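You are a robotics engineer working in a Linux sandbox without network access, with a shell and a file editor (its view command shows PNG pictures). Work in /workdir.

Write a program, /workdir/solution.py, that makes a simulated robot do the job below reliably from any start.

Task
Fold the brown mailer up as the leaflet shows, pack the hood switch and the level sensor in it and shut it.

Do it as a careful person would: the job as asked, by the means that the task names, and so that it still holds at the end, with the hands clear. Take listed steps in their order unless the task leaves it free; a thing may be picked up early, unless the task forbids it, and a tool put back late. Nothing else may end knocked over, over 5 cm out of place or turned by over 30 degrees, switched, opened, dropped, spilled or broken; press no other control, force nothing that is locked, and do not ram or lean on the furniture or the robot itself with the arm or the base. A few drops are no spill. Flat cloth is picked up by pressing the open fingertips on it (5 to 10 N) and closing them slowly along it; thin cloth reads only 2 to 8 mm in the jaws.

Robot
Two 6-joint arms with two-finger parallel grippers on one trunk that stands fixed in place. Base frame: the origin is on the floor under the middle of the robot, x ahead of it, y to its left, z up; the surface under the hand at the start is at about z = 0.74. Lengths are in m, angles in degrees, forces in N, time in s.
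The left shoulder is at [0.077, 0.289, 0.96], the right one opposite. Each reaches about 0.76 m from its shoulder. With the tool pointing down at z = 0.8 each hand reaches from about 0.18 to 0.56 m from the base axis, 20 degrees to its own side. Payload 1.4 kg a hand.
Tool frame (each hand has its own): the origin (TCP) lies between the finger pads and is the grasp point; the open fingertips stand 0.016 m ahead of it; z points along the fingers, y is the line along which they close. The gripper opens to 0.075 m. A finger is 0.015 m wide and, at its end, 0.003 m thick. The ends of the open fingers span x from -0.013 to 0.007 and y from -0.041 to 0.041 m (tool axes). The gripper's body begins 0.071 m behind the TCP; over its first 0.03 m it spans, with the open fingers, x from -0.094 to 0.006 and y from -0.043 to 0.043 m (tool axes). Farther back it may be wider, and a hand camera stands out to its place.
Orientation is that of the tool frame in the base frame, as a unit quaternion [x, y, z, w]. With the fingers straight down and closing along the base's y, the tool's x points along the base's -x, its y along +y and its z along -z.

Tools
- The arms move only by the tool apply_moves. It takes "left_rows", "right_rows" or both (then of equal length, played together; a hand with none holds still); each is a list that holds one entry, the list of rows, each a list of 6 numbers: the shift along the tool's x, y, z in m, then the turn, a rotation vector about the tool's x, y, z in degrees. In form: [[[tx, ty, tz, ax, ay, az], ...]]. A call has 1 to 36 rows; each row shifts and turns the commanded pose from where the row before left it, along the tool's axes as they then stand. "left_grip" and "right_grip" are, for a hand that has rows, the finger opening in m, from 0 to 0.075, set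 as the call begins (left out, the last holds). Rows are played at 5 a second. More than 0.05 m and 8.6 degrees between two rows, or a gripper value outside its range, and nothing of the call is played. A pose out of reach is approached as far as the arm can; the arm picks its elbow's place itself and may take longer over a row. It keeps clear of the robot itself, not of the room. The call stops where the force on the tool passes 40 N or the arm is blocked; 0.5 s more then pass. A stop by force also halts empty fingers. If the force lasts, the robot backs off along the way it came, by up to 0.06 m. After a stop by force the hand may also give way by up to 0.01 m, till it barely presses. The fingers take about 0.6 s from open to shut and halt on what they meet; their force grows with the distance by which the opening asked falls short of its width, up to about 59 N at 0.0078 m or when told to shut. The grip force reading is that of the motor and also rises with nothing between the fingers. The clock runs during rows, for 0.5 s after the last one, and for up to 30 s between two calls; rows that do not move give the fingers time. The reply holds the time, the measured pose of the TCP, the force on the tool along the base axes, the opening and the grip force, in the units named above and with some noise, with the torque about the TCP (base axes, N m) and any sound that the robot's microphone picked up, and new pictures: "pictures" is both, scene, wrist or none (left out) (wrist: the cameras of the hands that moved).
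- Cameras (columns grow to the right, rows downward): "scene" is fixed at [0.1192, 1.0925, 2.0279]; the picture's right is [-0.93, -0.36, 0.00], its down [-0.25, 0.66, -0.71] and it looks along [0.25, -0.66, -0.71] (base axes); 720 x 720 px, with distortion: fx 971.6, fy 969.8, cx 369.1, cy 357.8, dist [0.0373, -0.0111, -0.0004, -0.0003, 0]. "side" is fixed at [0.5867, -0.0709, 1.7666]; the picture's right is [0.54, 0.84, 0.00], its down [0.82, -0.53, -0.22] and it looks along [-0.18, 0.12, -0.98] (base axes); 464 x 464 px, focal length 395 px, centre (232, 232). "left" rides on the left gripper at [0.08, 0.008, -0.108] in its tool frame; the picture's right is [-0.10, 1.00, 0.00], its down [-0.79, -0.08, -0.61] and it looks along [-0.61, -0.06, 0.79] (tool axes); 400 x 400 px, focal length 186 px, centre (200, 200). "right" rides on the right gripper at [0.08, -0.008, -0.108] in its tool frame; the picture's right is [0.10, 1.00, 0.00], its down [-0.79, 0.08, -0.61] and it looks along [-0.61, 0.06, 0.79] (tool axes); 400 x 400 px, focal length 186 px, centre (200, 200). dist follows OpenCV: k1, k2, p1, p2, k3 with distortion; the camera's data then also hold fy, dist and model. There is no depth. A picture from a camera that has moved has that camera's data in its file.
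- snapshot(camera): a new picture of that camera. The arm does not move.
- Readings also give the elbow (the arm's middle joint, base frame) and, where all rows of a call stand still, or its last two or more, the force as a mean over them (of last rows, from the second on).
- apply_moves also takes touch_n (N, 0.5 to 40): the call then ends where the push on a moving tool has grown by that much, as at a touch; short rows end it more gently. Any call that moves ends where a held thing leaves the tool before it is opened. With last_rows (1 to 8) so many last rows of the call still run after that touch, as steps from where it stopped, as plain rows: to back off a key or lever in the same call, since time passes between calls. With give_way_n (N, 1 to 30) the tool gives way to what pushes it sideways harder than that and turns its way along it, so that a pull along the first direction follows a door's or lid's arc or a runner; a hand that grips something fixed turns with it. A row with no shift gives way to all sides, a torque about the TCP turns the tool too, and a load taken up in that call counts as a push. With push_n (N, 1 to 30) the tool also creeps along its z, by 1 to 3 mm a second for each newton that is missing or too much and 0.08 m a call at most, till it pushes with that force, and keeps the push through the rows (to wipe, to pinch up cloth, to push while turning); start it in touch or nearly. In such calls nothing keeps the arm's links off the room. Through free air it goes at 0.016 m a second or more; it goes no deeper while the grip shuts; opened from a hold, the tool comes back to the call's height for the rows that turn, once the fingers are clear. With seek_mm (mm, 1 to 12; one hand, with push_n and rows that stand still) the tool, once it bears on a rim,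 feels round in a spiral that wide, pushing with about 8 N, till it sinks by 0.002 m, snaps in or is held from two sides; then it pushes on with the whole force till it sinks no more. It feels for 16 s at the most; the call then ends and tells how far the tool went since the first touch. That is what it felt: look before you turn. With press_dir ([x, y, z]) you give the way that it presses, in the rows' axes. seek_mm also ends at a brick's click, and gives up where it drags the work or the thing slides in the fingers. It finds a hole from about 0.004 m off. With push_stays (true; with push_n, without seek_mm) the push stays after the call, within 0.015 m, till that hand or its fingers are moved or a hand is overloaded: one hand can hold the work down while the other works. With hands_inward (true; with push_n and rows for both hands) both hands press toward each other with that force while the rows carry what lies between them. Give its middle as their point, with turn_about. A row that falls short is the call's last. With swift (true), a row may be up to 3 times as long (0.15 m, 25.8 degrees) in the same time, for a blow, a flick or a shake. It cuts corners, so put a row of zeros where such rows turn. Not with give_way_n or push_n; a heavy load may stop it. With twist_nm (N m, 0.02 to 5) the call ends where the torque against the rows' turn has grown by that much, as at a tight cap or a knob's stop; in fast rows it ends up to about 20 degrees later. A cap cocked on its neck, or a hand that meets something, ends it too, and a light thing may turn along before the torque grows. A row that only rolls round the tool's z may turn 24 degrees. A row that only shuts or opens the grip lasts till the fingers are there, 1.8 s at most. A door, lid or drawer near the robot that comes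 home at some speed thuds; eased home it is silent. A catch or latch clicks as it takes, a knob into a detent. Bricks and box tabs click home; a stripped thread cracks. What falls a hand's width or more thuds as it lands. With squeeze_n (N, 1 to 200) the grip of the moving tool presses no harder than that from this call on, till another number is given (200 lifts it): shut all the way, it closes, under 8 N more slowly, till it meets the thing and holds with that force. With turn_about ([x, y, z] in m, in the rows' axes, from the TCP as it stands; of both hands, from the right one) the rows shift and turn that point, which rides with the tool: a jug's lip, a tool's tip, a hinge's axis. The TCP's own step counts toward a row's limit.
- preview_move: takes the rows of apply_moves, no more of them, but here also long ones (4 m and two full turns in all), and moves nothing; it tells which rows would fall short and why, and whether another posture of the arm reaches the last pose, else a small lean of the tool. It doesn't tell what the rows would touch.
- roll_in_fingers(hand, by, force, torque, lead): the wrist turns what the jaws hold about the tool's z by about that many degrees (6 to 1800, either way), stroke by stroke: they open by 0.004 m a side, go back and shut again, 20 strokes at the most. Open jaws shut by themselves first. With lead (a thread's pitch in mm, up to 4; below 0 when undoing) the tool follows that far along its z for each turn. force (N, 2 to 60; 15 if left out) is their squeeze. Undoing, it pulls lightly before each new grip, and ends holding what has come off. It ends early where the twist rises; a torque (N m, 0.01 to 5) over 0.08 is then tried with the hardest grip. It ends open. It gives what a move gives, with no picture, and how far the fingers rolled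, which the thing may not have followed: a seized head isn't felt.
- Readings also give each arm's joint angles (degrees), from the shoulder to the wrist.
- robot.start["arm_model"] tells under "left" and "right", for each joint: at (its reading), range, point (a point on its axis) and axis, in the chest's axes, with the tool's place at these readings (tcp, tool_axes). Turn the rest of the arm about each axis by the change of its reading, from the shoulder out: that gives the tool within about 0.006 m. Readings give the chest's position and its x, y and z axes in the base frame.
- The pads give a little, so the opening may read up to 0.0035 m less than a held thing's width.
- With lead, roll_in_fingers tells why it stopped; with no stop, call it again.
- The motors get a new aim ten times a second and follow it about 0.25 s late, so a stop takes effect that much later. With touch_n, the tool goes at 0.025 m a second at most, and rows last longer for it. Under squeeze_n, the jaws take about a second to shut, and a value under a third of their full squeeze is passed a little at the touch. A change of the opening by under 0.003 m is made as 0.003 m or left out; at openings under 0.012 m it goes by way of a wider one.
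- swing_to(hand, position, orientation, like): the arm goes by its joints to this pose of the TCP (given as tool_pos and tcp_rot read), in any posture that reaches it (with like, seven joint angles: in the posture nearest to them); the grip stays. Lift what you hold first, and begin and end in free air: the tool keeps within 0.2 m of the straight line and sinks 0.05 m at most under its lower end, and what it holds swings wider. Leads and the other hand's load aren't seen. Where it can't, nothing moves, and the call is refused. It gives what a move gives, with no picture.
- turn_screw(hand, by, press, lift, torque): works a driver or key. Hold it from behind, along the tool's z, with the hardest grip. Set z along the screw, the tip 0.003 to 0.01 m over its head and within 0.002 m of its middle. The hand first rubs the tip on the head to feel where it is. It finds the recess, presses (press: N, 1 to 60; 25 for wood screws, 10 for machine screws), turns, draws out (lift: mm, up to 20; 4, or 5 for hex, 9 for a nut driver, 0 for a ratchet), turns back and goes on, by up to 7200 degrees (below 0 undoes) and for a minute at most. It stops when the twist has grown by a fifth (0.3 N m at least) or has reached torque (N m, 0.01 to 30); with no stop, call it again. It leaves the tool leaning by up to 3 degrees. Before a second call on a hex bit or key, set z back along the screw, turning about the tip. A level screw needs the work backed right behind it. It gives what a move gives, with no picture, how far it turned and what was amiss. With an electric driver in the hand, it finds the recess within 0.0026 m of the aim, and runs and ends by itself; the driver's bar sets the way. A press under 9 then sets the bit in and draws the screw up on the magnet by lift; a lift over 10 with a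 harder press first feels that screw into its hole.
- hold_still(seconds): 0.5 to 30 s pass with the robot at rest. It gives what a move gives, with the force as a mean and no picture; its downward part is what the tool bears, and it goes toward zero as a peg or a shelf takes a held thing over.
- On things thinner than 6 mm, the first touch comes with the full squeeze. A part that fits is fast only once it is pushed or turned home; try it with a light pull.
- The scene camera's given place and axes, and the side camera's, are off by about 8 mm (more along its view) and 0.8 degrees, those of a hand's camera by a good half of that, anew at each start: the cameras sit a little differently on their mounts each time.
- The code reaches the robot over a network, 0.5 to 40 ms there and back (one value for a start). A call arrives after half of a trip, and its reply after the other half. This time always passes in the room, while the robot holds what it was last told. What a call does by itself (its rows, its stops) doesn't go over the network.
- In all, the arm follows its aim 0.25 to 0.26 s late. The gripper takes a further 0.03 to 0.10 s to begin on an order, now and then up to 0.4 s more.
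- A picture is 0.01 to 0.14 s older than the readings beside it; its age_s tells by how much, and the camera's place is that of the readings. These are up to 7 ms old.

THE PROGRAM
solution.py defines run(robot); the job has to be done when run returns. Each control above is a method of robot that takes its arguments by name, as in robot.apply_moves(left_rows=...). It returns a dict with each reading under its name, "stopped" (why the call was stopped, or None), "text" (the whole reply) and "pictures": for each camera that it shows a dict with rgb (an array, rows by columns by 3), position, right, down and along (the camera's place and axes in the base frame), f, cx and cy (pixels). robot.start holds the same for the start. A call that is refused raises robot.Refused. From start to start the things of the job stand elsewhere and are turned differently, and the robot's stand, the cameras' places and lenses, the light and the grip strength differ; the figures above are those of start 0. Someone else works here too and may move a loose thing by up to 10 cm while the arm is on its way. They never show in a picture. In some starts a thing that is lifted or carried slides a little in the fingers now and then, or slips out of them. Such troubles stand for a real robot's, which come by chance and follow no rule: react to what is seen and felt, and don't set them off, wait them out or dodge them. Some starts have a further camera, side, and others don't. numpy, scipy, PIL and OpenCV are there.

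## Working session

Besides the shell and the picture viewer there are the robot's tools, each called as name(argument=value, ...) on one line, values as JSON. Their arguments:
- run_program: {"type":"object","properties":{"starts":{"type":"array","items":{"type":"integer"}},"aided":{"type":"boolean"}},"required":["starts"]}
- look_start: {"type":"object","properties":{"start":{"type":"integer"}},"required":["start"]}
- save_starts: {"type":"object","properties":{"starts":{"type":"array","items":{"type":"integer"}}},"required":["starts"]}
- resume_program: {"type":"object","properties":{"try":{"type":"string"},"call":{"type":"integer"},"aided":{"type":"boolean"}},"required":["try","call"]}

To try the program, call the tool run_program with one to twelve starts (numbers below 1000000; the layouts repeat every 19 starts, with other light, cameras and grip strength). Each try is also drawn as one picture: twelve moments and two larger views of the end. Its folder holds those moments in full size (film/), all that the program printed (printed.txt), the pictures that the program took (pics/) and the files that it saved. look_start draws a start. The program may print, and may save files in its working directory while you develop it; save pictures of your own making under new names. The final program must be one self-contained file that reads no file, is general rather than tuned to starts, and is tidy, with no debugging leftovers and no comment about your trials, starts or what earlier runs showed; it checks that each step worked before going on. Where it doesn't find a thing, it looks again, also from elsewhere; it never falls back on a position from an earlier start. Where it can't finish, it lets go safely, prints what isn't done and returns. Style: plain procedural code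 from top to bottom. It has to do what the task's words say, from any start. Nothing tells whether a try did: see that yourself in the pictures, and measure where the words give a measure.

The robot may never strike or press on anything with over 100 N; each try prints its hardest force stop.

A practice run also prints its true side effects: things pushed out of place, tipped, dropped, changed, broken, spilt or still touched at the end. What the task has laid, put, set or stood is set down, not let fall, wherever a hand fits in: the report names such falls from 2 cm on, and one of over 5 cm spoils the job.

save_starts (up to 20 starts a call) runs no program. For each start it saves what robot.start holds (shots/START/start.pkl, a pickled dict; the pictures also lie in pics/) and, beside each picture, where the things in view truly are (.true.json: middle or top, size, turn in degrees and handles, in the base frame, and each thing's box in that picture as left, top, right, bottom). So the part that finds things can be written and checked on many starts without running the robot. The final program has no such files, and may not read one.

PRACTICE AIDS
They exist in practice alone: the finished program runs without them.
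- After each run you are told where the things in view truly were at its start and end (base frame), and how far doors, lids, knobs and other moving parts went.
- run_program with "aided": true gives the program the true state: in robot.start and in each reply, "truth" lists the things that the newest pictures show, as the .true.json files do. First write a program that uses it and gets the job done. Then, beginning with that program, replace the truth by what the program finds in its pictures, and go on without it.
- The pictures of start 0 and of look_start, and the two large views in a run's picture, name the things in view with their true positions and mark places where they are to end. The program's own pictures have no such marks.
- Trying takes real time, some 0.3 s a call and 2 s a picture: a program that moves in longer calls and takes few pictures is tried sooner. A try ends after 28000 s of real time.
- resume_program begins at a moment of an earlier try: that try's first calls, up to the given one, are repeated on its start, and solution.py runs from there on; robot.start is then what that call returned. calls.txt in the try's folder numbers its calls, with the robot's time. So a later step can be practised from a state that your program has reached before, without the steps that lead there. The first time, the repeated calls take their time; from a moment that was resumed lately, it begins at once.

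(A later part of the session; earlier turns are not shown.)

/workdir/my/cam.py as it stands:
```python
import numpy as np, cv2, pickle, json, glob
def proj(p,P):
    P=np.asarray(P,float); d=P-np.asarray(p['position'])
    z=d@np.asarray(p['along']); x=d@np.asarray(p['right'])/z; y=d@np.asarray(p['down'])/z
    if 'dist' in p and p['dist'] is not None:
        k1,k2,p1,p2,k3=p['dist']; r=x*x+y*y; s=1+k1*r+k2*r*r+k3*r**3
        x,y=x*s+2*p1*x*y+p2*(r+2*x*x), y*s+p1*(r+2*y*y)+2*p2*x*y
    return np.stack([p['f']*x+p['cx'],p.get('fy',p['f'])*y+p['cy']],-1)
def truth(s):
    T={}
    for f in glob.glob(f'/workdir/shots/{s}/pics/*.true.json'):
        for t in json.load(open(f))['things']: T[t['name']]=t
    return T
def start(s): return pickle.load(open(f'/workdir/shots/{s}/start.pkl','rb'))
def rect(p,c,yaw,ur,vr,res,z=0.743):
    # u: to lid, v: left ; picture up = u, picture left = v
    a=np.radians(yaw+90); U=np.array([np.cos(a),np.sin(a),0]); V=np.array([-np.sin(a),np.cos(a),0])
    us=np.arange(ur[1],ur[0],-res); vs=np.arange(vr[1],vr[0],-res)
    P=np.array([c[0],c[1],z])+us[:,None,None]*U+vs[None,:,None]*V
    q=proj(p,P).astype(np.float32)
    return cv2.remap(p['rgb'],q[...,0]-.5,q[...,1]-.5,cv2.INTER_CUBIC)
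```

```bash
cd /workdir; cat my/design.py; cat my/ops.py; cat solution.py
```

```text
"""Offline: clearances of the hand against the panels."""
from box import *
import cam as _cam
def mirror(P): return [(u,-v) for u,v in P[::-1]]
def whole(P): return P+mirror(P)
SHAPE={'base':whole([(-49,88),(49,88)]),
 'front':whole([(-93,0),(-94.5,5.5),(-98.5,9.5),(-104.2,11.3),(-104.2,85),(-49,85)]),
 'back':whole([(49,85),(104.2,85)]),'lid':whole([(104.2,77),(198,77)]),
 'tuck':whole([(198,73),(228,72.7),(238,69.7),(245,62.5),(247.7,52)])}
_S={' front ear':[(-102.3,85),(-101,105),(-86.5,130.3),(-56,130.3),(-52.3,127),(-52.3,85)],
 ' back ear':[(52.3,85),(52.3,127),(56,130.3),(86.5,130.3),(101,105),(102.3,85)],
 ' outer':[(-50.3,88.2),(-50.3,143.2),(50.3,143.2),(50.3,88.2)],' top':[(-46.2,143.2),(-46.2,150.2),(46.2,150.2),(46.2,143.2)],
 ' inner':[(-46,150.2),(-43.5,204),(-9,204),(-8,207),(8,207),(9,204),(43.5,204),(46,150.2)],
 ' wing':[(107,77),(110.5,90),(118,101.5),(130,113),(147,123.5),(176,123.5),(191.5,77)]}
for k,P in _S.items(): SHAPE['left'+k]=P;SHAPE['right'+k]=mirror(P)
def cloud(P):
    P=np.array(P,np.float32);out=[]
    for a,b in zip(P,np.roll(P,-1,0)): out+=list(np.linspace(a,b,int(np.linalg.norm(b-a)/4)+2))
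    for u in np.arange(P[:,0].min(),P[:,0].max(),7):
        for v in np.arange(P[:,1].min(),P[:,1].max(),7):
            if cv2.pointPolygonTest(P,(float(u),float(v)),False)>0: out.append((u,v))
    return np.c_[out,np.full(len(out),1.4)]/1000
CLOUD={k:cloud(P) for k,P in SHAPE.items()}
def hand_dist(P,w):
    x,y,z=P.T;d=.016-z;ay=abs(y)
    finger=np.max([w/2-ay,(ay-w/2-np.minimum(.003+.33*d,.024))*.95,x-.007,(-.002-.75*d-x)*.8,-d,d-.09],0)
    body=np.max([ay-.043,x-.007,-.094-x,.087-d,d-.12],0)
    wrist=np.max([np.hypot(x+.044,y)-.036,.11-d,d-.26],0)
    camera=np.max([ay-.024,x-.1,.06-x,.108-d,d-.147],0)
    stick=np.max([ay-.015,x-.08,-x,.125-d,d-.15],0)
    return np.min([finger,body,wrist,camera,stick],0)
def clear(G,w,A,skip=()):
    out={k:hand_dist(tf(inv(G)@panel(k,A),C),w).min()*1000-1.4 for k,C in CLOUD.items() if k not in skip}
    k=min(out,key=out.get);return out[k],k
def hands_clear(G1,w1,G2,w2):
    P=hand_points(w1);P=np.vstack([P,(P[:,None]+P[None,::3]).reshape(-1,3)[::5]/2]);P=P[hand_dist(P,w1)<.002]
    return hand_dist(tf(inv(G2)@G1,P),w2).min()*1000
def arms():
    st=_cam.start(13);S.arm={h:read_arm(st,h) for h in HANDS}
def scan(h,path,xs,ys,yaws):
    """path: (G,w) in the mailer frame; prints joint margin (shelf clearance where it is small)."""
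    for x in xs:
        line='x%.2f'%x
        for y in ys:
            line+=' |y%+.2f'%y
            for a in yaws:
                M=pose([x,y,.74],rz(a));q=None;out=[]
                for G,w in path: m,q=room(h,M@G,w,q);out.append(m)
                m=np.min(out,0);line+=' %3.0f%s'%(max(m[0],-99),'s' if m[2]<3 else ' ')
        print(line)
def report(name,path):
    c=[clear(G,w,A,skip) for G,w,A,skip in path];low=min(tf(G,hand_points(w))[hand_points(w)[:,2]<0,2].min() for G,w,A,skip in path)
    print(name,'clear',' '.join('%.0f:%s'%(a,''.join(s[0] for s in k.split())) for a,k in c),'low %.0f'%(low*1000))
from design import *
END=np.array([.003,0,.016])
def lean(*parts):
    """Direction of a tool that leans from upright toward these (direction, degrees)."""
    return unit(-Z-sum(np.asarray(d,float)*np.tan(np.radians(a)) for d,a in parts))
def load(G,F=(0,0,0),tip=END,M=(0,0,0)): return wrench(S.M@G,F,tip,M)
def local(h): return inv(S.M)@tool(h)
def stiffness(h,tip):
    T,J,_=chain(h,joints(h));Jp=J[:3]+np.cross(J[3:].T,T[:3,:3]@tip).T;R=S.M[:3,:3]
    return R.T@np.linalg.inv(Jp/STIFF@Jp.T)@R
def miss(h,G,tip): return tf(G,tip)-tf(local(h),tip)
def press(h,G,w,force,tip=END,high=.03):
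    go(**{h:S.M@sh(Z*high)@G,h+'_grip':w},step=.04,turn=8,squeeze_n=200,rest=0)
    go(**{h:S.M@sh(Z*.003)@G},step=.012)
    go(**{h:[load(sh(-Z*.001)@G,-2*Z,tip),load(sh(-Z*.001)@G,-force*Z,tip)]},step=.002)
def rise(h,high=.06,way=Z):
    G=local(h);go(**{h:[load(G),S.M@sh(np.asarray(way)*high)@G]},step=.03)
def park(h): go(**{h:PARK[h]},step=.045,turn=8,rest=0)
def look(h=None):
    if S.dry: return
    snap(h or 'scene');sync();print(angles())
def drag(target,force=8,gain=1.1):
    start=S.M;e=gap(target,start);end=pose(start[:3,3]+gain*e[:3],rv(gain*e[3:])@start[:3,:3])
    u=np.clip((.33-(start[0,3]+end[0,3])/2)/start[0,0],-.075,.075);u=np.sign(u)*.075 if abs(u)>.035 else 0
    R={h:rz(-60*SIDE[h])@ry(-15)@DOWN for h in HANDS};tip=np.array([.005,0,.016])
    def spot(h,M,dz=0): return pose(tf(M,[u,.1*SIDE[h],.0028+dz])-R[h]@tip,R[h])
    def bear(h,M,F): return spot(h,M,-.001),np.r_[F,np.cross(R[h]@tip,F)]
    go(**{h:spot(h,start,.04) for h in HANDS},left_grip=0,right_grip=0,step=.04,turn=8,rest=0,squeeze_n=200)
    go(**{h:spot(h,start,.003) for h in HANDS},step=.012)
    go(**{h:[bear(h,start,-2*Z),bear(h,start,-force*Z)] for h in HANDS},step=.002)
    far={h:(spot(h,end)-spot(h,start))[:3,3] for h in HANDS};n=int(max(map(np.linalg.norm,far.values()))/.006)+1
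    way={h:[] for h in HANDS}
    for A,B in zip([start]+between(start,end,n),between(start,end,n)):
        for h in HANDS:
            d=(spot(h,B)-spot(h,A))[:3,3];way[h].append(bear(h,B,.4*force*d/max(np.linalg.norm(d),.001)-force*Z))
    go(**way,step=.05)
    go(**{h:[tool(h),sh(Z*.05)@tool(h)] for h in HANDS},step=.03)
    if S.dry: S.M=target
def bite(h,name,side,edge,cam,t=12,top=26,force=16,squeeze=10,c=.010,M=.1):
    """One fingertip holds the parent panel down while the other lifts the flap's edge."""
    parent,d,r=PANELS[name];k=np.cross(d,Z);a0=S.A.get(name,0)
    w=min(.075,c+(edge-r)*cs(a0)[0]+.005);p=d*(r-c)+np.asarray(side)+Z*.002
    G=grasp(p+d*w/2,lean((cam,t)),d,cam,(.004,0,.016));tip=tf(inv(G),p)
    T=lambda a: about(p,k*np.radians(a))@G
    press(h,T(-2),w,force,tip,.03+(edge-r)*cs(a0)[1]);print('pressed',tips(h))
    grip(h,0.03,n=7,squeeze_n=squeeze);print(state(h),tips(h))
    for b in np.linspace(0,top,5)[1:].reshape(2,2):
        go(**{h:[load(T(a),-force*Z,tip,k*M*min(1,a/25)) for a in b]},turn=8,rest=0);print(tips(h),state(h),angles().split(',t')[-1])
    let_go(h,S.r[h+'_gripper_width']+.012)
    go(**{h:[S.M@sh(Z*.012+d*.004)@T(top),S.M@sh(Z*.06)@T(top/2)]});sync();print(angles())
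def follow(h,path,tip,limit=8,gain=.6,rounds=2,tol=.004):
    """path: (G, force); pushes harder wherever the tip falls behind."""
    extra=np.zeros(3)
    for G,F in path:
        for _ in range(rounds):
            go(**{h:load(G,F+extra,tip)},step=.012,turn=5)
            e=miss(h,G,tip);extra+=gain*stiffness(h,tip)@e;extra*=min(1,limit/max(np.linalg.norm(extra),1e-9))
            if not S.dry: print((e*1000).round(0),extra.round(1),angles().split(',t')[-1])
            if np.linalg.norm(e)<tol: break
    return extra
def held(p,az,back,left,tip=END):
    """Tool with its tip at p, leaning toward the front wall and to the left, camera toward az (0 lid, 90 left)."""
    z=lean((-X,back),(Y,left));c=np.r_[cs(az),0];return grasp(p,z,np.cross(z,c),c,tip)
def search(score,lo,hi,n=250,seed=0):
    r=np.random.default_rng(seed);lo=np.array(lo,float);hi=np.array(hi,float);best=None
    for i in range(n):
        x=r.uniform(lo,hi) if i<n//3 else np.clip(best[1]+r.normal(size=len(lo))*(hi-lo)*.15*(1.05-i/n)*r.integers(0,2,len(lo)),lo,hi)
        m=np.array(score(x));v=-np.log(np.exp(-m/3).sum())*3
        if best is None or v>best[0]: best=(v,x,m)
    print('best',best[1].round(0),best[2].round(0));return best[1]
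def margins(h,M,G,w,A,skip=()):
    m,q=room(h,M@G,w);P=hand_points(w);P=P[P[:,2]<-.02]
    return [m[0],tf(G,P)[:,2].min()*1000,m[2]-10,clear(G,w,A,skip)[0]]
def sweep(h,name,point,R,tip,angles,w,k=.0105,limit=12,rounds=2):
    r=abs(np.dot(point,PANELS[name][1]))-PANELS[name][2];a0=S.A.get(name,0);path=[]
    for a in angles:
        B=panel(name,dict(S.A,**{name:a}));path.append((pose(tf(B,point)-R@tip,R),B[:3,2]*k/r*np.clip(a-a0,0,.45*a+5)))
    follow(h,path,tip,limit,rounds=rounds)
def ease(h,name,point,R,tip,angles):
    """Back along the arc, the push fading."""
    f=S.goal[h][1];way=[]
    for i,a in enumerate(angles):
        B=panel(name,dict(S.A,**{name:a}));way.append(load(pose(tf(B,point)-R@tip,R),B[:3,2]*np.linalg.norm(f[:3])*max(0,1-(i+1)/(len(angles)-1)),tip))
    go(**{h:way},step=.006)
def lever(h,name,side,edge,cam,t,top,force=18,squeeze=10):
    """As bite, for a flap whose edge already stands clear of the table."""
    parent,d,r=PANELS[name];k=np.cross(d,Z);a0=S.A[name];c=.070-(edge-r)*cs(a0)[0];p=d*(r-c)+np.asarray(side)+Z*.002
    G=grasp(p+d*.0375,lean((cam,t)),d,cam,(.005,0,.016));tip=tf(inv(G),p)
    T=lambda a: about(p,k*np.radians(a))@G
    press(h,T(1),.075,force,tip,.02+(edge-r)*cs(a0)[1])
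    grip(h,0.0,n=6,squeeze_n=squeeze);print(state(h),tips(h))
    for a in np.linspace(0,top,5)[1:]:
        w=S.r[h+'_gripper_width'];g=sh(T(a)[:3,:3]@tip*[0,1,0]*0)
        near=np.r_[tip[0],np.sign(tip[1])*max(w,.045)/2,tip[2]];B=T(a);B[:3,3]+=p-tf(B,near)
        go(**{h:load(B,-force*Z,near,k*.35*min(1,a/20))},turn=6,rest=2);print(tips(h),state(h),angles().split(',t')[-1])
    let_go(h,.075)
    B=local(h);go(**{h:[S.M@sh(-B[:3,2]*.03+d*.01)@B,S.M@sh(Z*.07)@T(top/2)]});sync();print(angles())
def crease(h,name,point,t,cam,start,tops,squeeze=35,N=6,k=.0105,back=.045):
    """Pinches a panel and turns it about its hinge."""
    parent,d,r=PANELS[name];G=grasp(np.r_[point,MID],-d-np.asarray(cam)*np.tan(np.radians(t)),Z,cam)
    T=lambda a,s=0: panel(name,dict(S.A,**{name:a}))@G@sh(-Z*s);ax=axis(name,S.A);a0=S.A.get(name,0)
    hinge=tf(panel(parent,S.A),d*r+(np.r_[point,0]-d*(np.r_[point,0]@d)));tip=tf(inv(T(0)),hinge)
    mid=lambda a: sh(tf(T(a0),END)-tf(T(a),END))@T(a)
    go(**{h:S.M@mid(start)@sh(-Z*back),h+'_grip':.03},step=.035,turn=8,squeeze_n=200,rest=0)
    go(**{h:S.M@mid(start)},step=.012)
    grip(h,0,n=7,squeeze_n=squeeze);print(state(h),felt(h),angles());a=start;M=0
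    for b in tops:
        way=[];up=b>a
        for c in np.linspace(a,b,int(abs(b-a)/6)+2)[1:]:
            m=k*min(c-a0,.45*c+5) if up else M*(c-b)/(a-b)
            way.append(load(T(c),-N*Z*(1+m),tip,ax*m))
        go(**{h:way},turn=6);M=m;a=b
        print(b,'err',diff(tool(h),S.M@T(b)).round(0),'M%.2f'%M,state(h),angles().split(',t')[-1],S.truth['brown mailer']['tilt'])
    let_go(h,.03);print(angles())
    go(**{h:S.M@T(a,back)},step=.015);sync();print(angles())
import sys; sys.path.insert(0,'/workdir/my')
from ops import *
def run(robot):
    restore(robot,'027_start13/st/86.pkl');h='left';s=1;sync()
    G=local(h);go(left=[load(G),load(sh([-.015,0,-.02])@G),load(sh([-.025,.02,0])@G)],step=.008);rise('right');park('right');rise(h);look(h)
    if S.dry: S.A['front']=19
    lever(h,'front',Y*.04,.1042,Y,18,32)
    if S.dry: S.A['front']=30
    crease(h,'front',[-.082,.045],20,Y,60,(75,90,58))
    if S.dry: S.A['front']=45
    crease(h,'front',[-.075,.045],25,Y,62,(90,115,135,72));look()
if __name__=='__main__': dry(run)
```

```bash
cd /workdir; cat my/blank.py; cat my/cam.py; cat my/mont.py my/top.py; ls runs; ls runs/029_start13; ls start0/pics; ls shots/13 shots/13/pics
```

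```text
import sys; sys.path.insert(0,'/workdir/my')
from lib import *; from cam import *
from scipy.ndimage import map_coordinates
half=[(-93,0),(-94.5,5.5),(-98.5,9.5),(-104.2,11.3),(-104.2,85),(-102.3,85),(-101,105),(-86.5,130.3),(-56,130.3),(-52.3,127),(-52.3,85),(-50.3,85),(-50.3,144.5),(-46.2,144.5),(-43.5,204),(-9,204),(-8,207),(8,207),(9,204),(43.5,204),(46.2,144.5),(50.3,144.5),(50.3,85),(52.3,85),(52.3,127),(56,130.3),(86.5,130.3),(101,105),(102.3,85),(104.2,85),(107,78),(110.5,90),(118,101.5),(130,113),(147,123.5),(176,123.5),(191.5,78.3),(199.5,78),(199.5,73),(228,72.7),(238,69.7),(245,62.5),(247.7,52),(247.7,0)]
OUT=np.array(half+[(u,-v) for u,v in half[-2:0:-1]])/1000
def camT(p): return pose(p['position'],Rot.from_matrix(np.c_[p['right'],p['down'],p['along']]).as_matrix())
def pix(p,X):
    x=X[...,0]/X[...,2];y=X[...,1]/X[...,2]
    if p.get('dist') is not None:
        k1,k2,p1,p2,k3=p['dist']; r=x*x+y*y; s=1+k1*r+k2*r*r+k3*r**3
        x,y=x*s+2*p1*x*y+p2*(r+2*x*x), y*s+p1*(r+2*y*y)+2*p2*x*y
    return np.stack([p['f']*x+p['cx']-.5,p.get('fy',p['f'])*y+p['cy']-.5],-1)
def tf(T,P): return P@T[:3,:3].T+T[:3,3]
def loadpic(f):
    p=json.load(open(f.replace('.png','.json')));p['rgb']=cv2.imread(f)[...,::-1].copy();return p
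def brown(rgb):
    f=cv2.GaussianBlur(rgb.astype(np.float32),(0,0),0.6)+6
    return np.log(f[...,0]/f[...,1])+0.5*np.log(f[...,1]/f[...,2]),f.mean(2)
def samples(poly,ds=0.004):
    P=[];N=[]
    for a,b in zip(poly,np.roll(poly,-1,0)):
        L=np.linalg.norm(b-a)
        if L<0.008 or (abs(abs(a[0])-.051)<.002 and abs(abs(b[0])-.051)<.002 and 0): continue
        for t in np.linspace(0.002,L-0.002,max(1,int(L/ds))):
            p=a+(b-a)*t/L
            if abs(abs(p[0])-.051)<.002 and abs(p[1])<.131: continue
            P.append(p);N.append([-(b-a)[1]/L,(b-a)[0]/L])
    return np.array(P),np.array(N)
def fitflat(p,T,ranges=(25,15,8,4,3,2),th=0.0028):
    # T: blank in camera ; blank z=0 top face
    B,I=brown(p['rgb']);P,N=samples(OUT);h,w=I.shape
    for R in ranges:
        c=inv(T)[:3,3]
        z=np.where(((c[:2]-P)*N).sum(1)>0,-th,0)
        X=tf(T,np.c_[P,z]);q=pix(p,X);t=pix(p,tf(T,np.c_[P+np.c_[N[:,1],-N[:,0]]*1e-3,z]))-q;t/=np.linalg.norm(t,axis=1)[:,None]
        n=np.c_[-t[:,1],t[:,0]];n*=np.sign(((pix(p,tf(T,np.c_[P+N*1e-3,z]))-q)*n).sum(1))[:,None]
        s=np.arange(-R-2,R+2.1,0.5);Q=q[:,None]+s[None,:,None]*n[:,None]
        b=map_coordinates(B,[Q[...,1],Q[...,0]],order=1,cval=np.nan);i=map_coordinates(I,[Q[...,1],Q[...,0]],order=1,cval=np.nan)
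        if R>4: g=(b[:,:-8]-b[:,8:]);g[(i[:,8:]<70)]=0;thr=0.12
        else: g=(i[:,6:-2]-i[:,2:-6])/i[:,8:]*(i[:,8:]>70);thr=0.08
        g=np.nan_to_num(g);k=g.argmax(1);ar=np.arange(len(k));ok=(g.max(1)>thr)&(X[:,2]>0.02)&(k>0)&(k<g.shape[1]-1)
        k=np.clip(k,1,g.shape[1]-2);a_,b_,c_=g[ar,k-1],g[ar,k],g[ar,k+1]
        d=s[4:-4][k]+0.25*(a_-c_)/np.minimum(a_-2*b_+c_,-1e-9)
        Jm=np.stack([((pix(p,X+e*1e-5)-q)*n).sum(1)/1e-5 for e in np.eye(3)],1);Jm=np.c_[Jm,np.cross(X-T[:3,3],Jm)]
        x=np.zeros(6)
        for it in range(8):
            wt=ok/(1+((d-Jm@x)/(R/5))**2)
            x=np.linalg.solve((Jm.T*wt)@Jm+np.diag([1e3]*3+[1e2]*3)*R,(Jm.T*wt)@d)
        T=pose(T[:3,3]+x[:3],rv(x[3:])@T[:3,:3])
    res=(d-Jm@x)[ok]
    return T,ok.sum(),np.median(abs(res))
def Tblank(m): return pose([m['centre'][0],m['centre'][1],0.7428],rz(m['yaw']+90))
def rectify(p,T,res=0.0002,ur=(-.115,.26),vr=(-.215,.215)):
    us=np.arange(ur[1],ur[0],-res); vs=np.arange(vr[1],vr[0],-res)
    P=np.stack([us[:,None]+0*vs,0*us[:,None]+vs,0*us[:,None]*vs],-1)
    q=pix(p,tf(T,P)).astype(np.float32)
    return cv2.remap(p['rgb'],q[...,0],q[...,1],cv2.INTER_CUBIC)
def tip_px(grey,side):
    # apex of the dark finger on that side of the picture
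    x0=125 if side<0 else 225;K=4
    g=cv2.resize(grey[140:215,x0:x0+55].astype(np.float32),None,fx=K,fy=K,interpolation=cv2.INTER_CUBIC)
    dark=np.percentile(g,3);bright=np.median(g[:60])
    m=(g<(dark+bright)/2).astype(np.uint8)
    n,lab,st,_=cv2.connectedComponentsWithStats(m);k=1+np.argmax(st[1:,4]*(st[1:,1]+st[1:,3]==m.shape[0]))
    ys,xs=np.nonzero(lab==k);y0=ys.min();sel=ys<y0+5*K
    return np.array([x0+(xs[sel].mean()+.5)/K-.5,140+(ys[sel].mean()+.5)/K-.5-3]),bright/max(dark,1)
def ray(p,q): return np.array([(q[0]+.5-p['cx'])/p['f'],(q[1]+.5-p['cy'])/p['f'],1])
def tips_in_cam(p,grey,ydir,sep):
    a,b=[ray(p,tip_px(grey,s)[0]) for s in(-1,1)]
    t=np.linalg.lstsq(np.c_[-a,b],ydir*sep,rcond=None)[0]
    return (a*t[0]+b*t[1])/2,np.linalg.norm(b*t[1]-a*t[0]-ydir*sep)
import numpy as np, cv2, pickle, json, glob
def proj(p,P):
    P=np.asarray(P,float); d=P-np.asarray(p['position'])
    z=d@np.asarray(p['along']); x=d@np.asarray(p['right'])/z; y=d@np.asarray(p['down'])/z
    if 'dist' in p and p['dist'] is not None:
        k1,k2,p1,p2,k3=p['dist']; r=x*x+y*y; s=1+k1*r+k2*r*r+k3*r**3
        x,y=x*s+2*p1*x*y+p2*(r+2*x*x), y*s+p1*(r+2*y*y)+2*p2*x*y
    return np.stack([p['f']*x+p['cx'],p.get('fy',p['f'])*y+p['cy']],-1)
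def truth(s):
    T={}
    for f in glob.glob(f'/workdir/shots/{s}/pics/*.true.json'):
        for t in json.load(open(f))['things']: T[t['name']]=t
    return T
def start(s): return pickle.load(open(f'/workdir/shots/{s}/start.pkl','rb'))
def rect(p,c,yaw,ur,vr,res,z=0.743):
    # u: to lid, v: left ; picture up = u, picture left = v
    a=np.radians(yaw+90); U=np.array([np.cos(a),np.sin(a),0]); V=np.array([-np.sin(a),np.cos(a),0])
    us=np.arange(ur[1],ur[0],-res); vs=np.arange(vr[1],vr[0],-res)
    P=np.array([c[0],c[1],z])+us[:,None,None]*U+vs[None,:,None]*V
    q=proj(p,P).astype(np.float32)
    return cv2.remap(p['rgb'],q[...,0]-.5,q[...,1]-.5,cv2.INTER_CUBIC)
import sys,cv2,numpy as np
def mont(files,out,cols,size):
    ims=[]
    for f in files:
        im=cv2.imread(f) if isinstance(f,str) else f
        im=cv2.resize(im,(size,size),interpolation=cv2.INTER_AREA if im.shape[0]>size else cv2.INTER_CUBIC)
        if isinstance(f,str): cv2.putText(im,f[-32:],(3,14),0,0.45,(0,255,255),1)
        ims.append(im)
    while len(ims)%cols: ims.append(np.zeros_like(ims[0]))
    cv2.imwrite(out,np.vstack([np.hstack(ims[i:i+cols]) for i in range(0,len(ims),cols)]))
if __name__=='__main__':
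    mont(sys.argv[4:],sys.argv[1],int(sys.argv[2]),int(sys.argv[3]))
import sys; sys.path.insert(0,'/workdir/my')
from cam import *
ims=[]
for s in range(19):
    st=start(s);T=truth(s);res=0.003
    xs=np.arange(.9,0,-res);ys=np.arange(.55,-.55,-res)
    P=np.stack([xs[:,None]+0*ys,0*xs[:,None]+ys,.742+0*xs[:,None]*ys],-1)
    p=st['pictures']['side'];q=proj(p,P).astype(np.float32)
    im=cv2.remap(p['rgb'],q[...,0]-.5,q[...,1]-.5,cv2.INTER_CUBIC)[...,::-1].copy()
    f=lambda x,y:(int((.55-y)/res),int((.9-x)/res))
    for y in(.3,-.3): cv2.circle(im,f(.06,y),int(.49/res),(0,255,0),1)
    m=T['brown mailer'];cv2.putText(im,'%d (%.2f,%.2f) %d'%(s,*m['centre'][:2],m['yaw']+90),(3,15),0,.5,(0,255,255),2)
    ims.append(im)
ims.append(ims[0]*0)
cv2.imwrite('/workdir/my/a.png',np.vstack([np.hstack(ims[i:i+4]) for i in range(0,20,4)]))
002_start0
003_start13
004_start0
004_start13
004_start9
005_start0
005_start13
005_start4
006_start13
007_start13
008_start13
009_start13
010_start13
011_start13
012_start13
013_start13
014_start13
015_start13
016_start13
017_start13
018_start13
019_start13
020_start13
021_start13
022_start13
023_start13
024_start13
025_start13
026_start13
027_start13
028_start13
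029_start13
calls.txt
film
film.png
pics
printed.txt
solution.py
st
000_left.json
000_left.png
000_right.json
000_right.png
000_scene.json
000_scene.png
000_side.json
000_side.png
shots/13:
pics
start.pkl

shots/13/pics:
000_left.json
000_left.png
000_left.true.json
000_right.json
000_right.png
000_right.true.json
000_scene.json
000_scene.png
000_scene.true.json
000_side.json
000_side.png
000_side.true.json
```

View /workdir/start0/pics/000_scene.png

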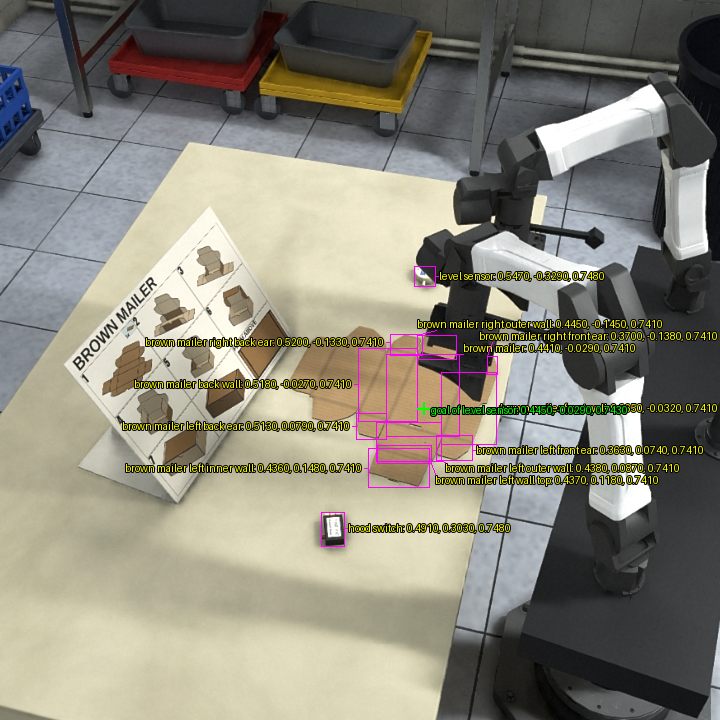

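View /workdir/runs/029_start13/film.png

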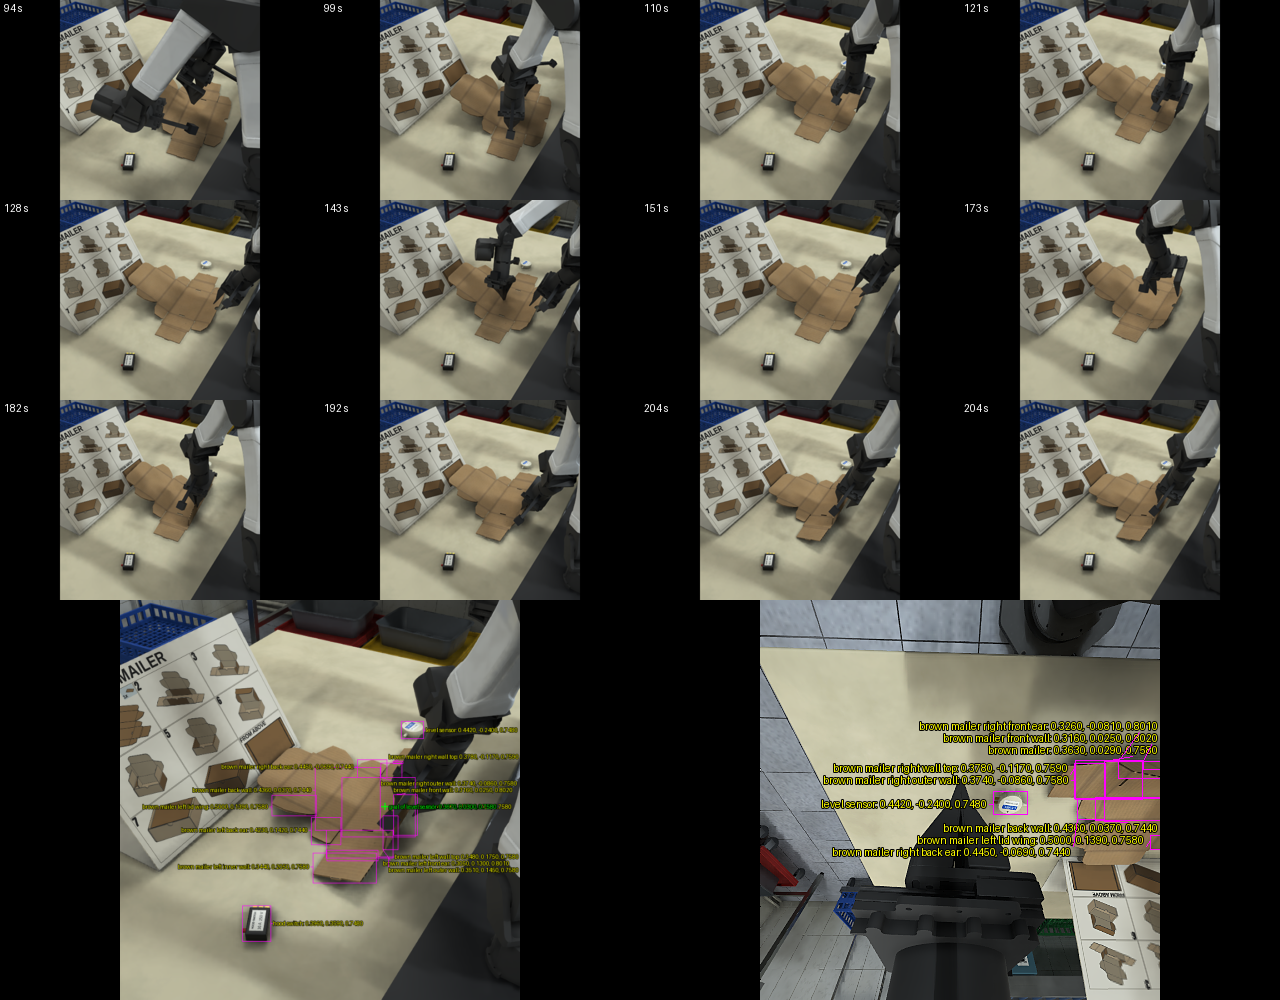

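```bash
cd /workdir; cat runs/029_start13/printed.txt; tail -5 runs/029_start13/calls.txt | cut -c1-300; cat shots/13/pics/000_side.true.json | head -c 3500
```

```text
#91 M[376, 21, 742],-83.0,t0 F=16 B=24 lw=25
w69.5 f5.6 [-106.4   39.7    1. ] [-36.9  40.   -0.2]
[-101.9   38.9   12.4] [-35.8  39.1   1.4] w67.0 f10.7 0 F=27 B=24 lw=25?
[-98.4  38.5  21.5] [-38.   38.5   2.2] w63.4 f8.2 0 F=37 B=24 lw=25?
[-92.7  39.   29.3] [-37.6  39.4   2.6] w61.2 f6.7 0 F=48 B=24 lw=25?
[-85.   40.4  31.8] [-43.1  40.7   3.1] w50.8 f13.5 0 F=47 B=24 lid=-1 lw=25?
#101 M[384, 22, 741],-84.0,t0 F=23 B=24 lid=-1? lw=25
w2.9 f32.5 F[-2.2  2.6  4.6] M[ 0.09 -0.18  0.08] #104 M[391, 16, 742],-81.0,t0 F=54 B=24 lo=0 lid=-1? lw=25
75 err [-1. -2. -3. -1.  1.  1.] M0.41 w2.9 f33.4 0 F=73 B=24 lo=0 lw=25 0
90 err [-0. -0. -3. -0.  1.  1.] M0.48 w2.9 f33.1 0 F=89 B=24 lo=0 lw=25 0
58 err [-5.  0. -2.  0.  1. -0.] M0.00 w2.9 f33.0 0 F=57 B=24 lw=25 0
#108 M[379, 19, 749],-84.0,t9 F=44 B=24 lw=25
#109 M[380, 19, 754],-84.0,t14 F=44 B=24 lw=25
w2.2 f31.9 F[-2.9  3.9  3.9] M[0.06 0.08 0.1 ] #112 M[374, 16, 745],-83.0,t4 F=57 B=24 lw=25
90 err [-13.   3. -11.   0.   4.   0.] M0.48 w2.2 f31.9 0 F=92 B=24 ro=1 lw=25 0
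115 err [-13.   4. -11.   1.   3.   0.] M0.60 w2.2 f32.1 0 F=118 B=25 ro=1 lw=25 0
135 err [-9.  1. -8.  1.  2.  0.] M0.69 w2.2 f31.7 0 F=136 B=25 lfe=-2 rfe=-2 lw=25 0
72 err [-17.  10.  -9.   1.   4.  -0.] M0.00 w2.2 f32.0 0 F=76 B=25 lfe=-1 rfe=-1 ro=0 lw=25 0
#117 M[359, 29, 742],-84.0,t0 F=70 B=25 lfe=-1 rfe=-1 ro=0 lw=25
#118 M[363, 29, 758],-84.0,t20 F=70 B=24 lfe=-1 rfe=-1 ro=0 lw=25
#119 M[363, 29, 758],-84.0,t20 F=70 B=24 lfe=-1 rfe=-1 ro=0 lw=25
115 197.5 s apply_moves
116 200.6 s apply_moves
117 202.0 s apply_moves
118 203.5 s apply_moves
119 203.5 s snapshot
{"time_s": 0.0, "things": [{"name": "brown mailer", "centre": [0.34, -0.037, 0.741], "size": [0.176, 0.098, 0.003], "yaw": -93.0, "tilt": 0, "foot_top_z": [0.74, 0.743], "box": [216, 247, 323, 339]}, {"name": "hood switch", "centre": [0.396, 0.359, 0.748], "size": [0.057, 0.036, 0.016], "yaw": -58.0, "tilt": 0, "foot_top_z": [0.74, 0.756]}, {"name": "brown mailer inside", "top": [0.344, -0.037, 0.743], "size": [0.132, 0.071], "yaw": -93.0}, {"name": "level sensor", "centre": [0.442, -0.24, 0.748], "size": [0.068, 0.048, 0.017], "yaw": -94.0, "tilt": 0, "foot_top_z": [0.74, 0.757], "box": [375, 284, 400, 307]}, {"name": "brown mailer right wall top", "centre": [0.332, -0.184, 0.741], "moves": "turns", "axis": [-1.0, 0.05, 0.0], "pivot": [0.332, -0.18, 0.741], "now": -0.0, "shut_open": [90.0, 0.0], "box": [326, 310, 353, 355]}, {"name": "brown mailer right outer wall", "centre": [0.334, -0.153, 0.741], "moves": "turns", "axis": [-1.0, 0.05, 0.0], "pivot": [0.335, -0.125, 0.741], "now": -0.0, "shut_open": [90.0, 0.0], "box": [298, 293, 351, 356]}, {"name": "brown mailer right inner wall", "centre": [0.331, -0.214, 0.741], "handles": [[0.33, -0.233, 0.741]], "moves": "turns", "axis": [-1.0, 0.05, 0.0], "pivot":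 [0.332, -0.187, 0.741], "now": -0.0, "shut_open": [90.0, 0.0], "box": [329, 312, 378, 370]}, {"name": "brown mailer right back ear", "centre": [0.409, -0.147, 0.741], "handles": [[0.405, -0.163, 0.741]], "moves": "turns", "axis": [-1.0, 0.05, 0.0], "pivot": [0.413, -0.126, 0.741], "now": 0.0, "shut_open": [90.0, 0.0], "box": [323, 269, 352, 302]}, {"name": "brown mailer right front ear", "centre": [0.259, -0.139, 0.741], "handles": [[0.262, -0.155, 0.741]], "moves": "turns", "axis": [-1.0, 0.05, 0.0], "pivot": [0.258, -0.118, 0.741], "now": -0.0, "shut_open": [90.0, 0.0], "box": [283, 340, 317, 369]}, {"name": "brown mailer right lid wing", "centre": [0.486, -0.142, 0.741], "handles": [[0.495, -0.16, 0.741]], "moves": "turns", "axis": [-1.0, 0.05, 0.0], "pivot": [0.486, -0.122, 0.741], "now": 0.0, "shut_open": [90.0, 0.0], "box": [333, 229, 370, 267]}, {"name": "brown mailer back wall", "centre": [0.417, -0.041, 0.741], "moves": "turns", "axis": [-0.05, -1.0, 0.0], "pivot": [0.389, -0.04, 0.741], "now": -0.0, "shut_open": [90.0, 0.0], "box": [244, 225, 336, 292]}, {"name": "brown mailer left front ear", "centre": [0.271, 0.073, 0.741], "handles": [[0.275, 0.088, 0.741]], "moves": "turns", "axis": [1.0, -0.05, 0.0], "pivot": [0.267, 0.052, 0.741], "now": -0.0, "shut_open": [90.0, 0.0], "box": [186, 281, 215, 314]}, {"name": "brown mailer front wall", "centre": [0.264, -0.033, 0.741], "moves": "turns", "axis": [0.05, 1.0, 0.0], "pivot": [0.291, -0.035, 0.741], "now": 0.0, "shut_open": [90.0, 0.0], "box": [201, 290, 297, 365]}, {"name": "brown mailer left outer wall", "centre": [0.346, 0.079, 0.741], "moves": "turns", "axis": [1.0, -0.05, 0.0], "pivot": [0.345, 0.051, 0.741], "now": -0.0, "shut_open": [90.0, 0.0], "box": [190, 237, 242, 290]}, {"name": "brown mailer left wall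 top", "centre": [0.348, 0.11, 0.741], "moves": "turns", "axis": [1.0, -0.05, 0.0], "pivot": [0.348, 0.106, 0.741], "now": -0.0, "shut_open": [90.0, 0.0], "box": [188, 261, 197, 273]}, {"name": "brown mailer left inner wall", "centre": [0.349, 0.139, 0.741], "handles": [[0.35, 0.159, 0.741]], "moves": "turns", "axis": [1.0, -0.05, 0.0], "pivot": [0.348, 0.113, 0.741], "now": -0.0, "shut_open": [90.0, 0.0], "box": [166, 228, 211, 271]}]}
```

```bash
cd /workdir; ls pics | head -30; ls runs/002_start0 runs/002_start0/pics runs/003_start13/pics 2>/dev/null | head -60
```

```text
runs/002_start0:
calls.txt
film
film.png
pics
printed.txt
solution.py

runs/002_start0/pics:
000_left.json
000_left.png
000_right.json
000_right.png
000_scene.json
000_scene.png
000_side.json
000_side.png
001_left.json
001_left.png
001_right.json
001_right.png
001_scene.json
001_scene.png
003_left.json
003_left.png

runs/003_start13/pics:
000_left.json
000_left.png
000_right.json
000_right.png
000_scene.json
000_scene.png
000_side.json
000_side.png
001_left.json
001_left.png
001_right.json
001_right.png
001_scene.json
001_scene.png
003_left.json
003_left.png
003_scene.json
003_scene.png
005_left.json
005_left.png
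005_scene.json
005_scene.png
007_left.json
007_left.png
007_scene.json
007_scene.png
009_left.json
009_left.png
009_scene.json
009_scene.png
011_left.json
011_left.png
011_scene.json
```

```bash
cd /workdir; cat > my/an8.py <<'E'
import sys; sys.path.insert(0,'/workdir/my')
from cam import *
import json
st=start(0);p=st['pictures']['scene']
im=cv2.imread('shots/0/pics/000_scene.png')
src=np.float32([[65,368],[209,207],[296,358],[178,503]]);dst=np.float32([[0,0],[1000,0],[1000,800],[0,800]])
cv2.imwrite('my/a.png',cv2.warpPerspective(im,cv2.getPerspectiveTransform(src,dst),(1000,800),flags=cv2.INTER_CUBIC))
E
python3 my/an8.py; python3 my/mont.py my/b.png 3 400 runs/002_start0/pics/001_left.png runs/002_start0/pics/001_right.png runs/002_start0/pics/003_left.png
```

```text
(no output)
```

View /workdir/my/a.png

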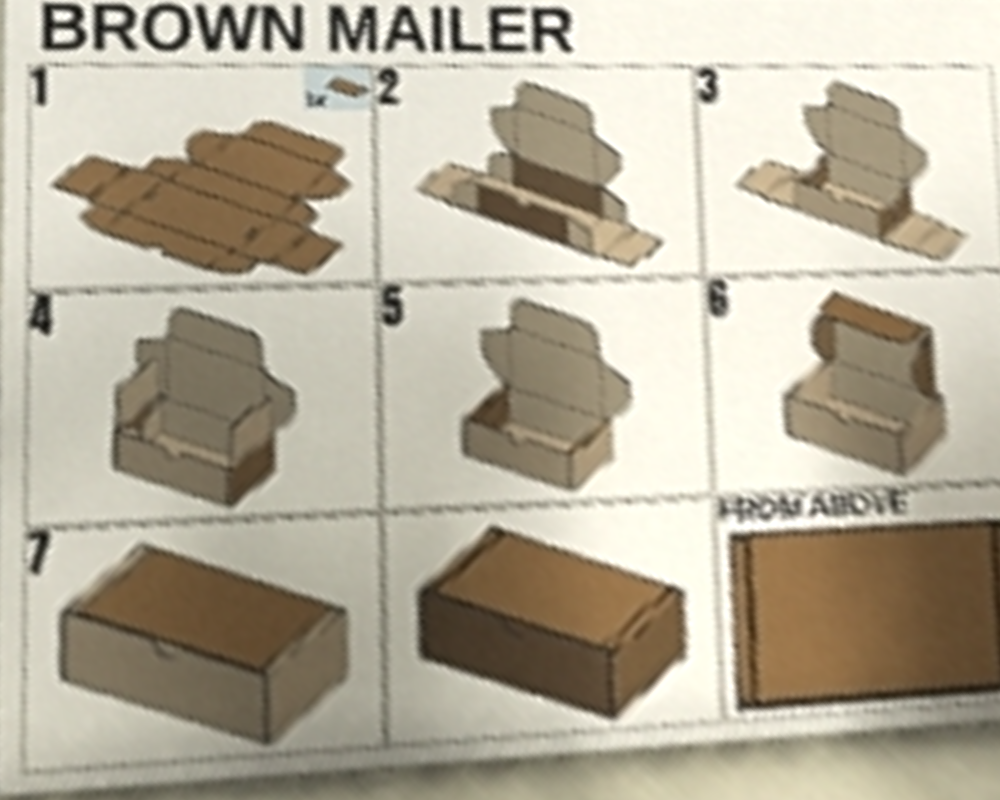

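```bash
cd /workdir; for n in 022 023 026 027; do echo "--- $n"; cat runs/${n}_start13/solution.py; tail -22 runs/${n}_start13/printed.txt | cut -c1-150; done
```

```text
--- 022
import sys; sys.path.insert(0,'/workdir/my')
from ops import *
def run(robot):
    restore(robot,'006_start13/state_24.pkl');S.A={};sync()
    h='left'
    drag(pose([.32,.06,.74],rz(15)));park('right');look(h)
    bite(h,'left wing',X*.161,.1235,-X,top=32);look(h)
if __name__=='__main__': dry(run)
w56.9 f13.9 [160.5  68.4  -0.7] [160.5 125.3  -2.8]
[160.4  68.4   0.5] [160.6 121.8  15.5] w55.4 f6.6 0 lw=23
[160.1  75.2   2.3] [160.  103.6  20.1] w33.5 f0.1 0 lw=14
STOPPED 38 None ["left hand out of reach, approached as far as the arm can: row 1 (row 1: the arm can't take that pose from this posture; short by 0.0
Traceback (most recent call last):
  File "solution.py", line 7, in run
    bite(h,'left wing',X*.161,.1235,-X,top=32);look(h)
    ~~~~^^^^^^^^^^^^^^^^^^^^^^^^^^^^^^^^^^^^^^
  File "/workdir/my/ops.py", line 49, in bite
    grip(h,min(.075,S.r[h+'_gripper_width']+.008),n=4,squeeze_n=200)
    ~~~~^^^^^^^^^^^^^^^^^^^^^^^^^^^^^^^^^^^^^^^^^^^^^^^^^^^^^^^^^^^^
  File "/workdir/my/core.py", line 135, in grip
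    def grip(h,w,n=3,**kw): return play({h:[S.cmd[h]]*n},**{h+'_grip':w},**kw)
                                   ~~~~^^^^^^^^^^^^^^^^^^^^^^^^^^^^^^^^^^^^^^^
  File "/workdir/my/core.py", line 109, in play
    if 'out of reach' in r['text']: raise Stuck('reach')
                                    ^^^^^^^^^^^^^^^^^^^^
core.Stuck: reach
--- 023
import sys; sys.path.insert(0,'/workdir/my')
from ops import *
def prev(h,P):
    seq=[S.cmd[h]]+P
    return S.robot.preview_move(**{h+'_rows':[[to_row(a,b) for a,b in zip(seq,seq[1:])]]})['text'][:260]
def run(robot):
    restore(robot,'022_start13/st/37.pkl');h='left'
    print(prev(h,[S.cmd[h]]))
    q=S.read[h]+S.lag[h]
    for j in range(6):
        for s in(-1,1):
            print(j,s,prev(h,[fk(h,q+np.eye(6)[j]*np.radians(4*k*s)) for k in range(1,7)]))
    r=robot.apply_moves(left_rows=[[[0]*6]*2]);print(r['text'][-400:])
    r=robot.apply_moves(left_rows=[[[0]*6]*4],left_grip=.042,squeeze_n=200);print(r['text'][-400:])
4 -1 every row is in reach
4 1 every row is in reach
5 -1 every row is in reach
5 1 every row is in reach
mean force: [-5.81, 2.53, -1.76]
right_moment: [0.09, -0.1, -0.1]
right_gripper_width: 0.0
right_gripper_force: 38.1
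right_joint angles: [-11.8, 5.1, 0.0, 110.7, 63.8, 89.0, -10.4]
right_elbow: [0.1028, -0.309, 1.2231]
left joints allow a turn about the tool's z of: [160.0, -70.0]
chest position: [-0.0002, -0.0002, 0.96]
chest axes: [[1.0, 0.0, 0.0002], [0.0, 1.0, 0.0001], [-0.0002, -0.0001, 1.0]]
ight_mean force: [-5.98, 2.49, -1.76]
right_moment: [0.04, -0.12, -0.06]
right_gripper_width: 0.0
right_gripper_force: 38.3
right_joint angles: [-11.8, 5.1, 0.0, 110.7, 63.8, 89.0, -10.4]
right_elbow: [0.1028, -0.309, 1.2231]
left joints allow a turn about the tool's z of: [160.0, -80.0]
chest position: [-0.0001, -0.0001, 0.96]
chest axes: [[1.0, 0.0, 0.0001], [0.0, 1.0, 0.0], [-0.0001, 0.0, 1.0]]
--- 026
import sys; sys.path.insert(0,'/workdir/my')
from ops import *
def run(robot):
    restore(robot,'022_start13/st/37.pkl');h='left';s=1
    let_go(h,.05);rise(h);look(h)
    if S.dry: S.A['left wing']=14
    P=grasp([.012,-.012,.0028],lean((-X,25)),Y,-X,(.006,0,.016))
    side=S.A['left wing'];w=.03;tip=np.array([.002,-w/2,.016])
    G=grasp([0,0,0],lean((Y,58),(-X,20)),np.cross(X,lean((Y,58),(-X,20))),-X)
    if G[2,1]*tip[1]>0: tip[1]*=-1
    G[:3,3]-=tf(G,tip)
    p0=np.array([.16,.112,.0028])
    go(left=S.M@sh(p0+[0,.025,.04])@G,left_grip=w,step=.04,turn=8,rest=0)
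    go(left=S.M@sh(p0+[0,.02,.001])@G,step=.015)
    press('right',P,.075,14);print(tips('right'))
    go(left=S.M@sh(p0+[0,0,.001])@G,step=.008);print((miss(h,sh(p0)@G,tip)*1000).round(1),angles())
    path=[]
    for a in(8,16,26,38,50,62,74,84):
        B=panel('back',{'back':a,});p=tf(B,[.158,.105,.018]);path.append((sh(p)@G,B[:3,2]*min(3,a/8)))
    print('clear',[round(hands_clear(g,w,P,.075)) for g,f in path])
    follow(h,path[:4],tip);snap('scene');follow(h,path[4:],tip);snap('scene')
    G=path[-1][0]
    go(left=[load(G),S.M@sh([.03,.05,0])@G]);rise('right');look()
if __name__=='__main__': dry(run)
#40 M[324, 61, 742],-77.0,t0 lw=14
[ 13.2 -49.6   2.8] [13.2 25.3  2.7]
[ 0.8 -0.7  0.4] #46 M[324, 61, 741],-77.0,t0 lw=15
clear [76, 68, 64, 64, 53, 43, 43, 43]
[-1. -2.  4.] [-0.2  0.1  0.7] 0 B=6 lid=2 lw=34
[-0. -1.  3.] [-0.4  0.2  1.2] 0 B=6 lid=2 lw=34
[ 2.  1. -1.] [-0.1  0.   0.9] 0 B=14 lid=6 lw=40
[ 2.  0. -1.] [ 0.2 -0.2  0.6] 0 B=23 lid=7 lw=41
[ 1.  0. -1.] [ 0.3 -0.3  0.4] 0 B=33 lid=7 lw=46
[1. 0. 1.] [-0.   0.4  0.3] 0 B=44 lid=8 lw=48
[3. 1. 1.] [0.2 0.6 0.5] 0 B=57 lid=8 lw=49
[ 2. -0.  1.] [0.4 0.6 0.7] 0 B=65 lid=7 lw=54
[ 9. -0.  2.] [ 1.4 -0.3  0.3] 0 B=23 lw=25
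[5. 0. 0.] [ 2.  -0.7 -0. ] 0 B=23 lw=25
#61 M[324, 61, 742],-77.0,t0 B=23 lw=25
--- 027
import sys; sys.path.insert(0,'/workdir/my')
from ops import *
def run(robot):
    restore(robot,'026_start13/st/61.pkl');h='left';s=1;sync()
    drag(pose([.38,0.012,.74],rz(5)));park('right');look(h)
    bite(h,'front',Y*.04,.1042,Y,top=24,force=18,squeeze=12,M=.2);look(h)
    if S.dry: S.A['front']=7
    w=.03;tip=np.array([.004,-w/2,.016]);G=held([0,0,0],90,29,12,tip)
    if G[2,1]*tip[1]>0: tip[1]*=-1
    R=G[:3,:3];at_=lambda p: pose(np.array(p)-R@tip,R)
    go(left=S.M@at_([-.112,.025,.04]),left_grip=w,step=.04,turn=8,rest=0)
    go(left=S.M@at_([-.112,.025,.002]),step=.015)
    press('right',held([.028,0,.0028],-96,-5,-20),0,18);print(tips('right'))
    go(left=S.M@at_([-.100,.025,.002]),step=.006);print(tips(h),angles())
    sweep(h,'front',[-.099,.025,.001],R,tip,(15,30,45,60,72),w)
    ease(h,'front',[-.099,.025,.001],R,tip,(60,45,30,20));print(angles());rise(h,.02,-X);snap('scene')
if __name__=='__main__': dry(run)
[ 0. -2. -1.] [ 1.2 -0.5 -1.5] 0 F=44 B=24 lw=25
STOPPED 87 None ['left hand out of reach, approached as far as the arm can: row 1 (row 1: the arm would meet the other arm; short by 0.011 m and 1.0 d
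Traceback (most recent call last):
  File "solution.py", line 15, in run
    sweep(h,'front',[-.099,.025,.001],R,tip,(15,30,45,60,72),w)
    ~~~~~^^^^^^^^^^^^^^^^^^^^^^^^^^^^^^^^^^^^^^^^^^^^^^^^^^^^^^
  File "/workdir/my/ops.py", line 78, in sweep
    follow(h,path,tip,limit,rounds=rounds)
    ~~~~~~^^^^^^^^^^^^^^^^^^^^^^^^^^^^^^^^
  File "/workdir/my/ops.py", line 56, in follow
    go(**{h:load(G,F+extra,tip)},step=.012,turn=5)
    ~~^^^^^^^^^^^^^^^^^^^^^^^^^^^^^^^^^^^^^^^^^^^^
  File "/workdir/my/core.py", line 134, in go
    return play({h:v+[v[-1]]*rest for h,v in P.items()},**kw)
  File "/workdir/my/core.py", line 109, in play
    if 'out of reach' in r['text']: raise Stuck('reach')
                                    ^^^^^^^^^^^^^^^^^^^^
core.Stuck: reach
```

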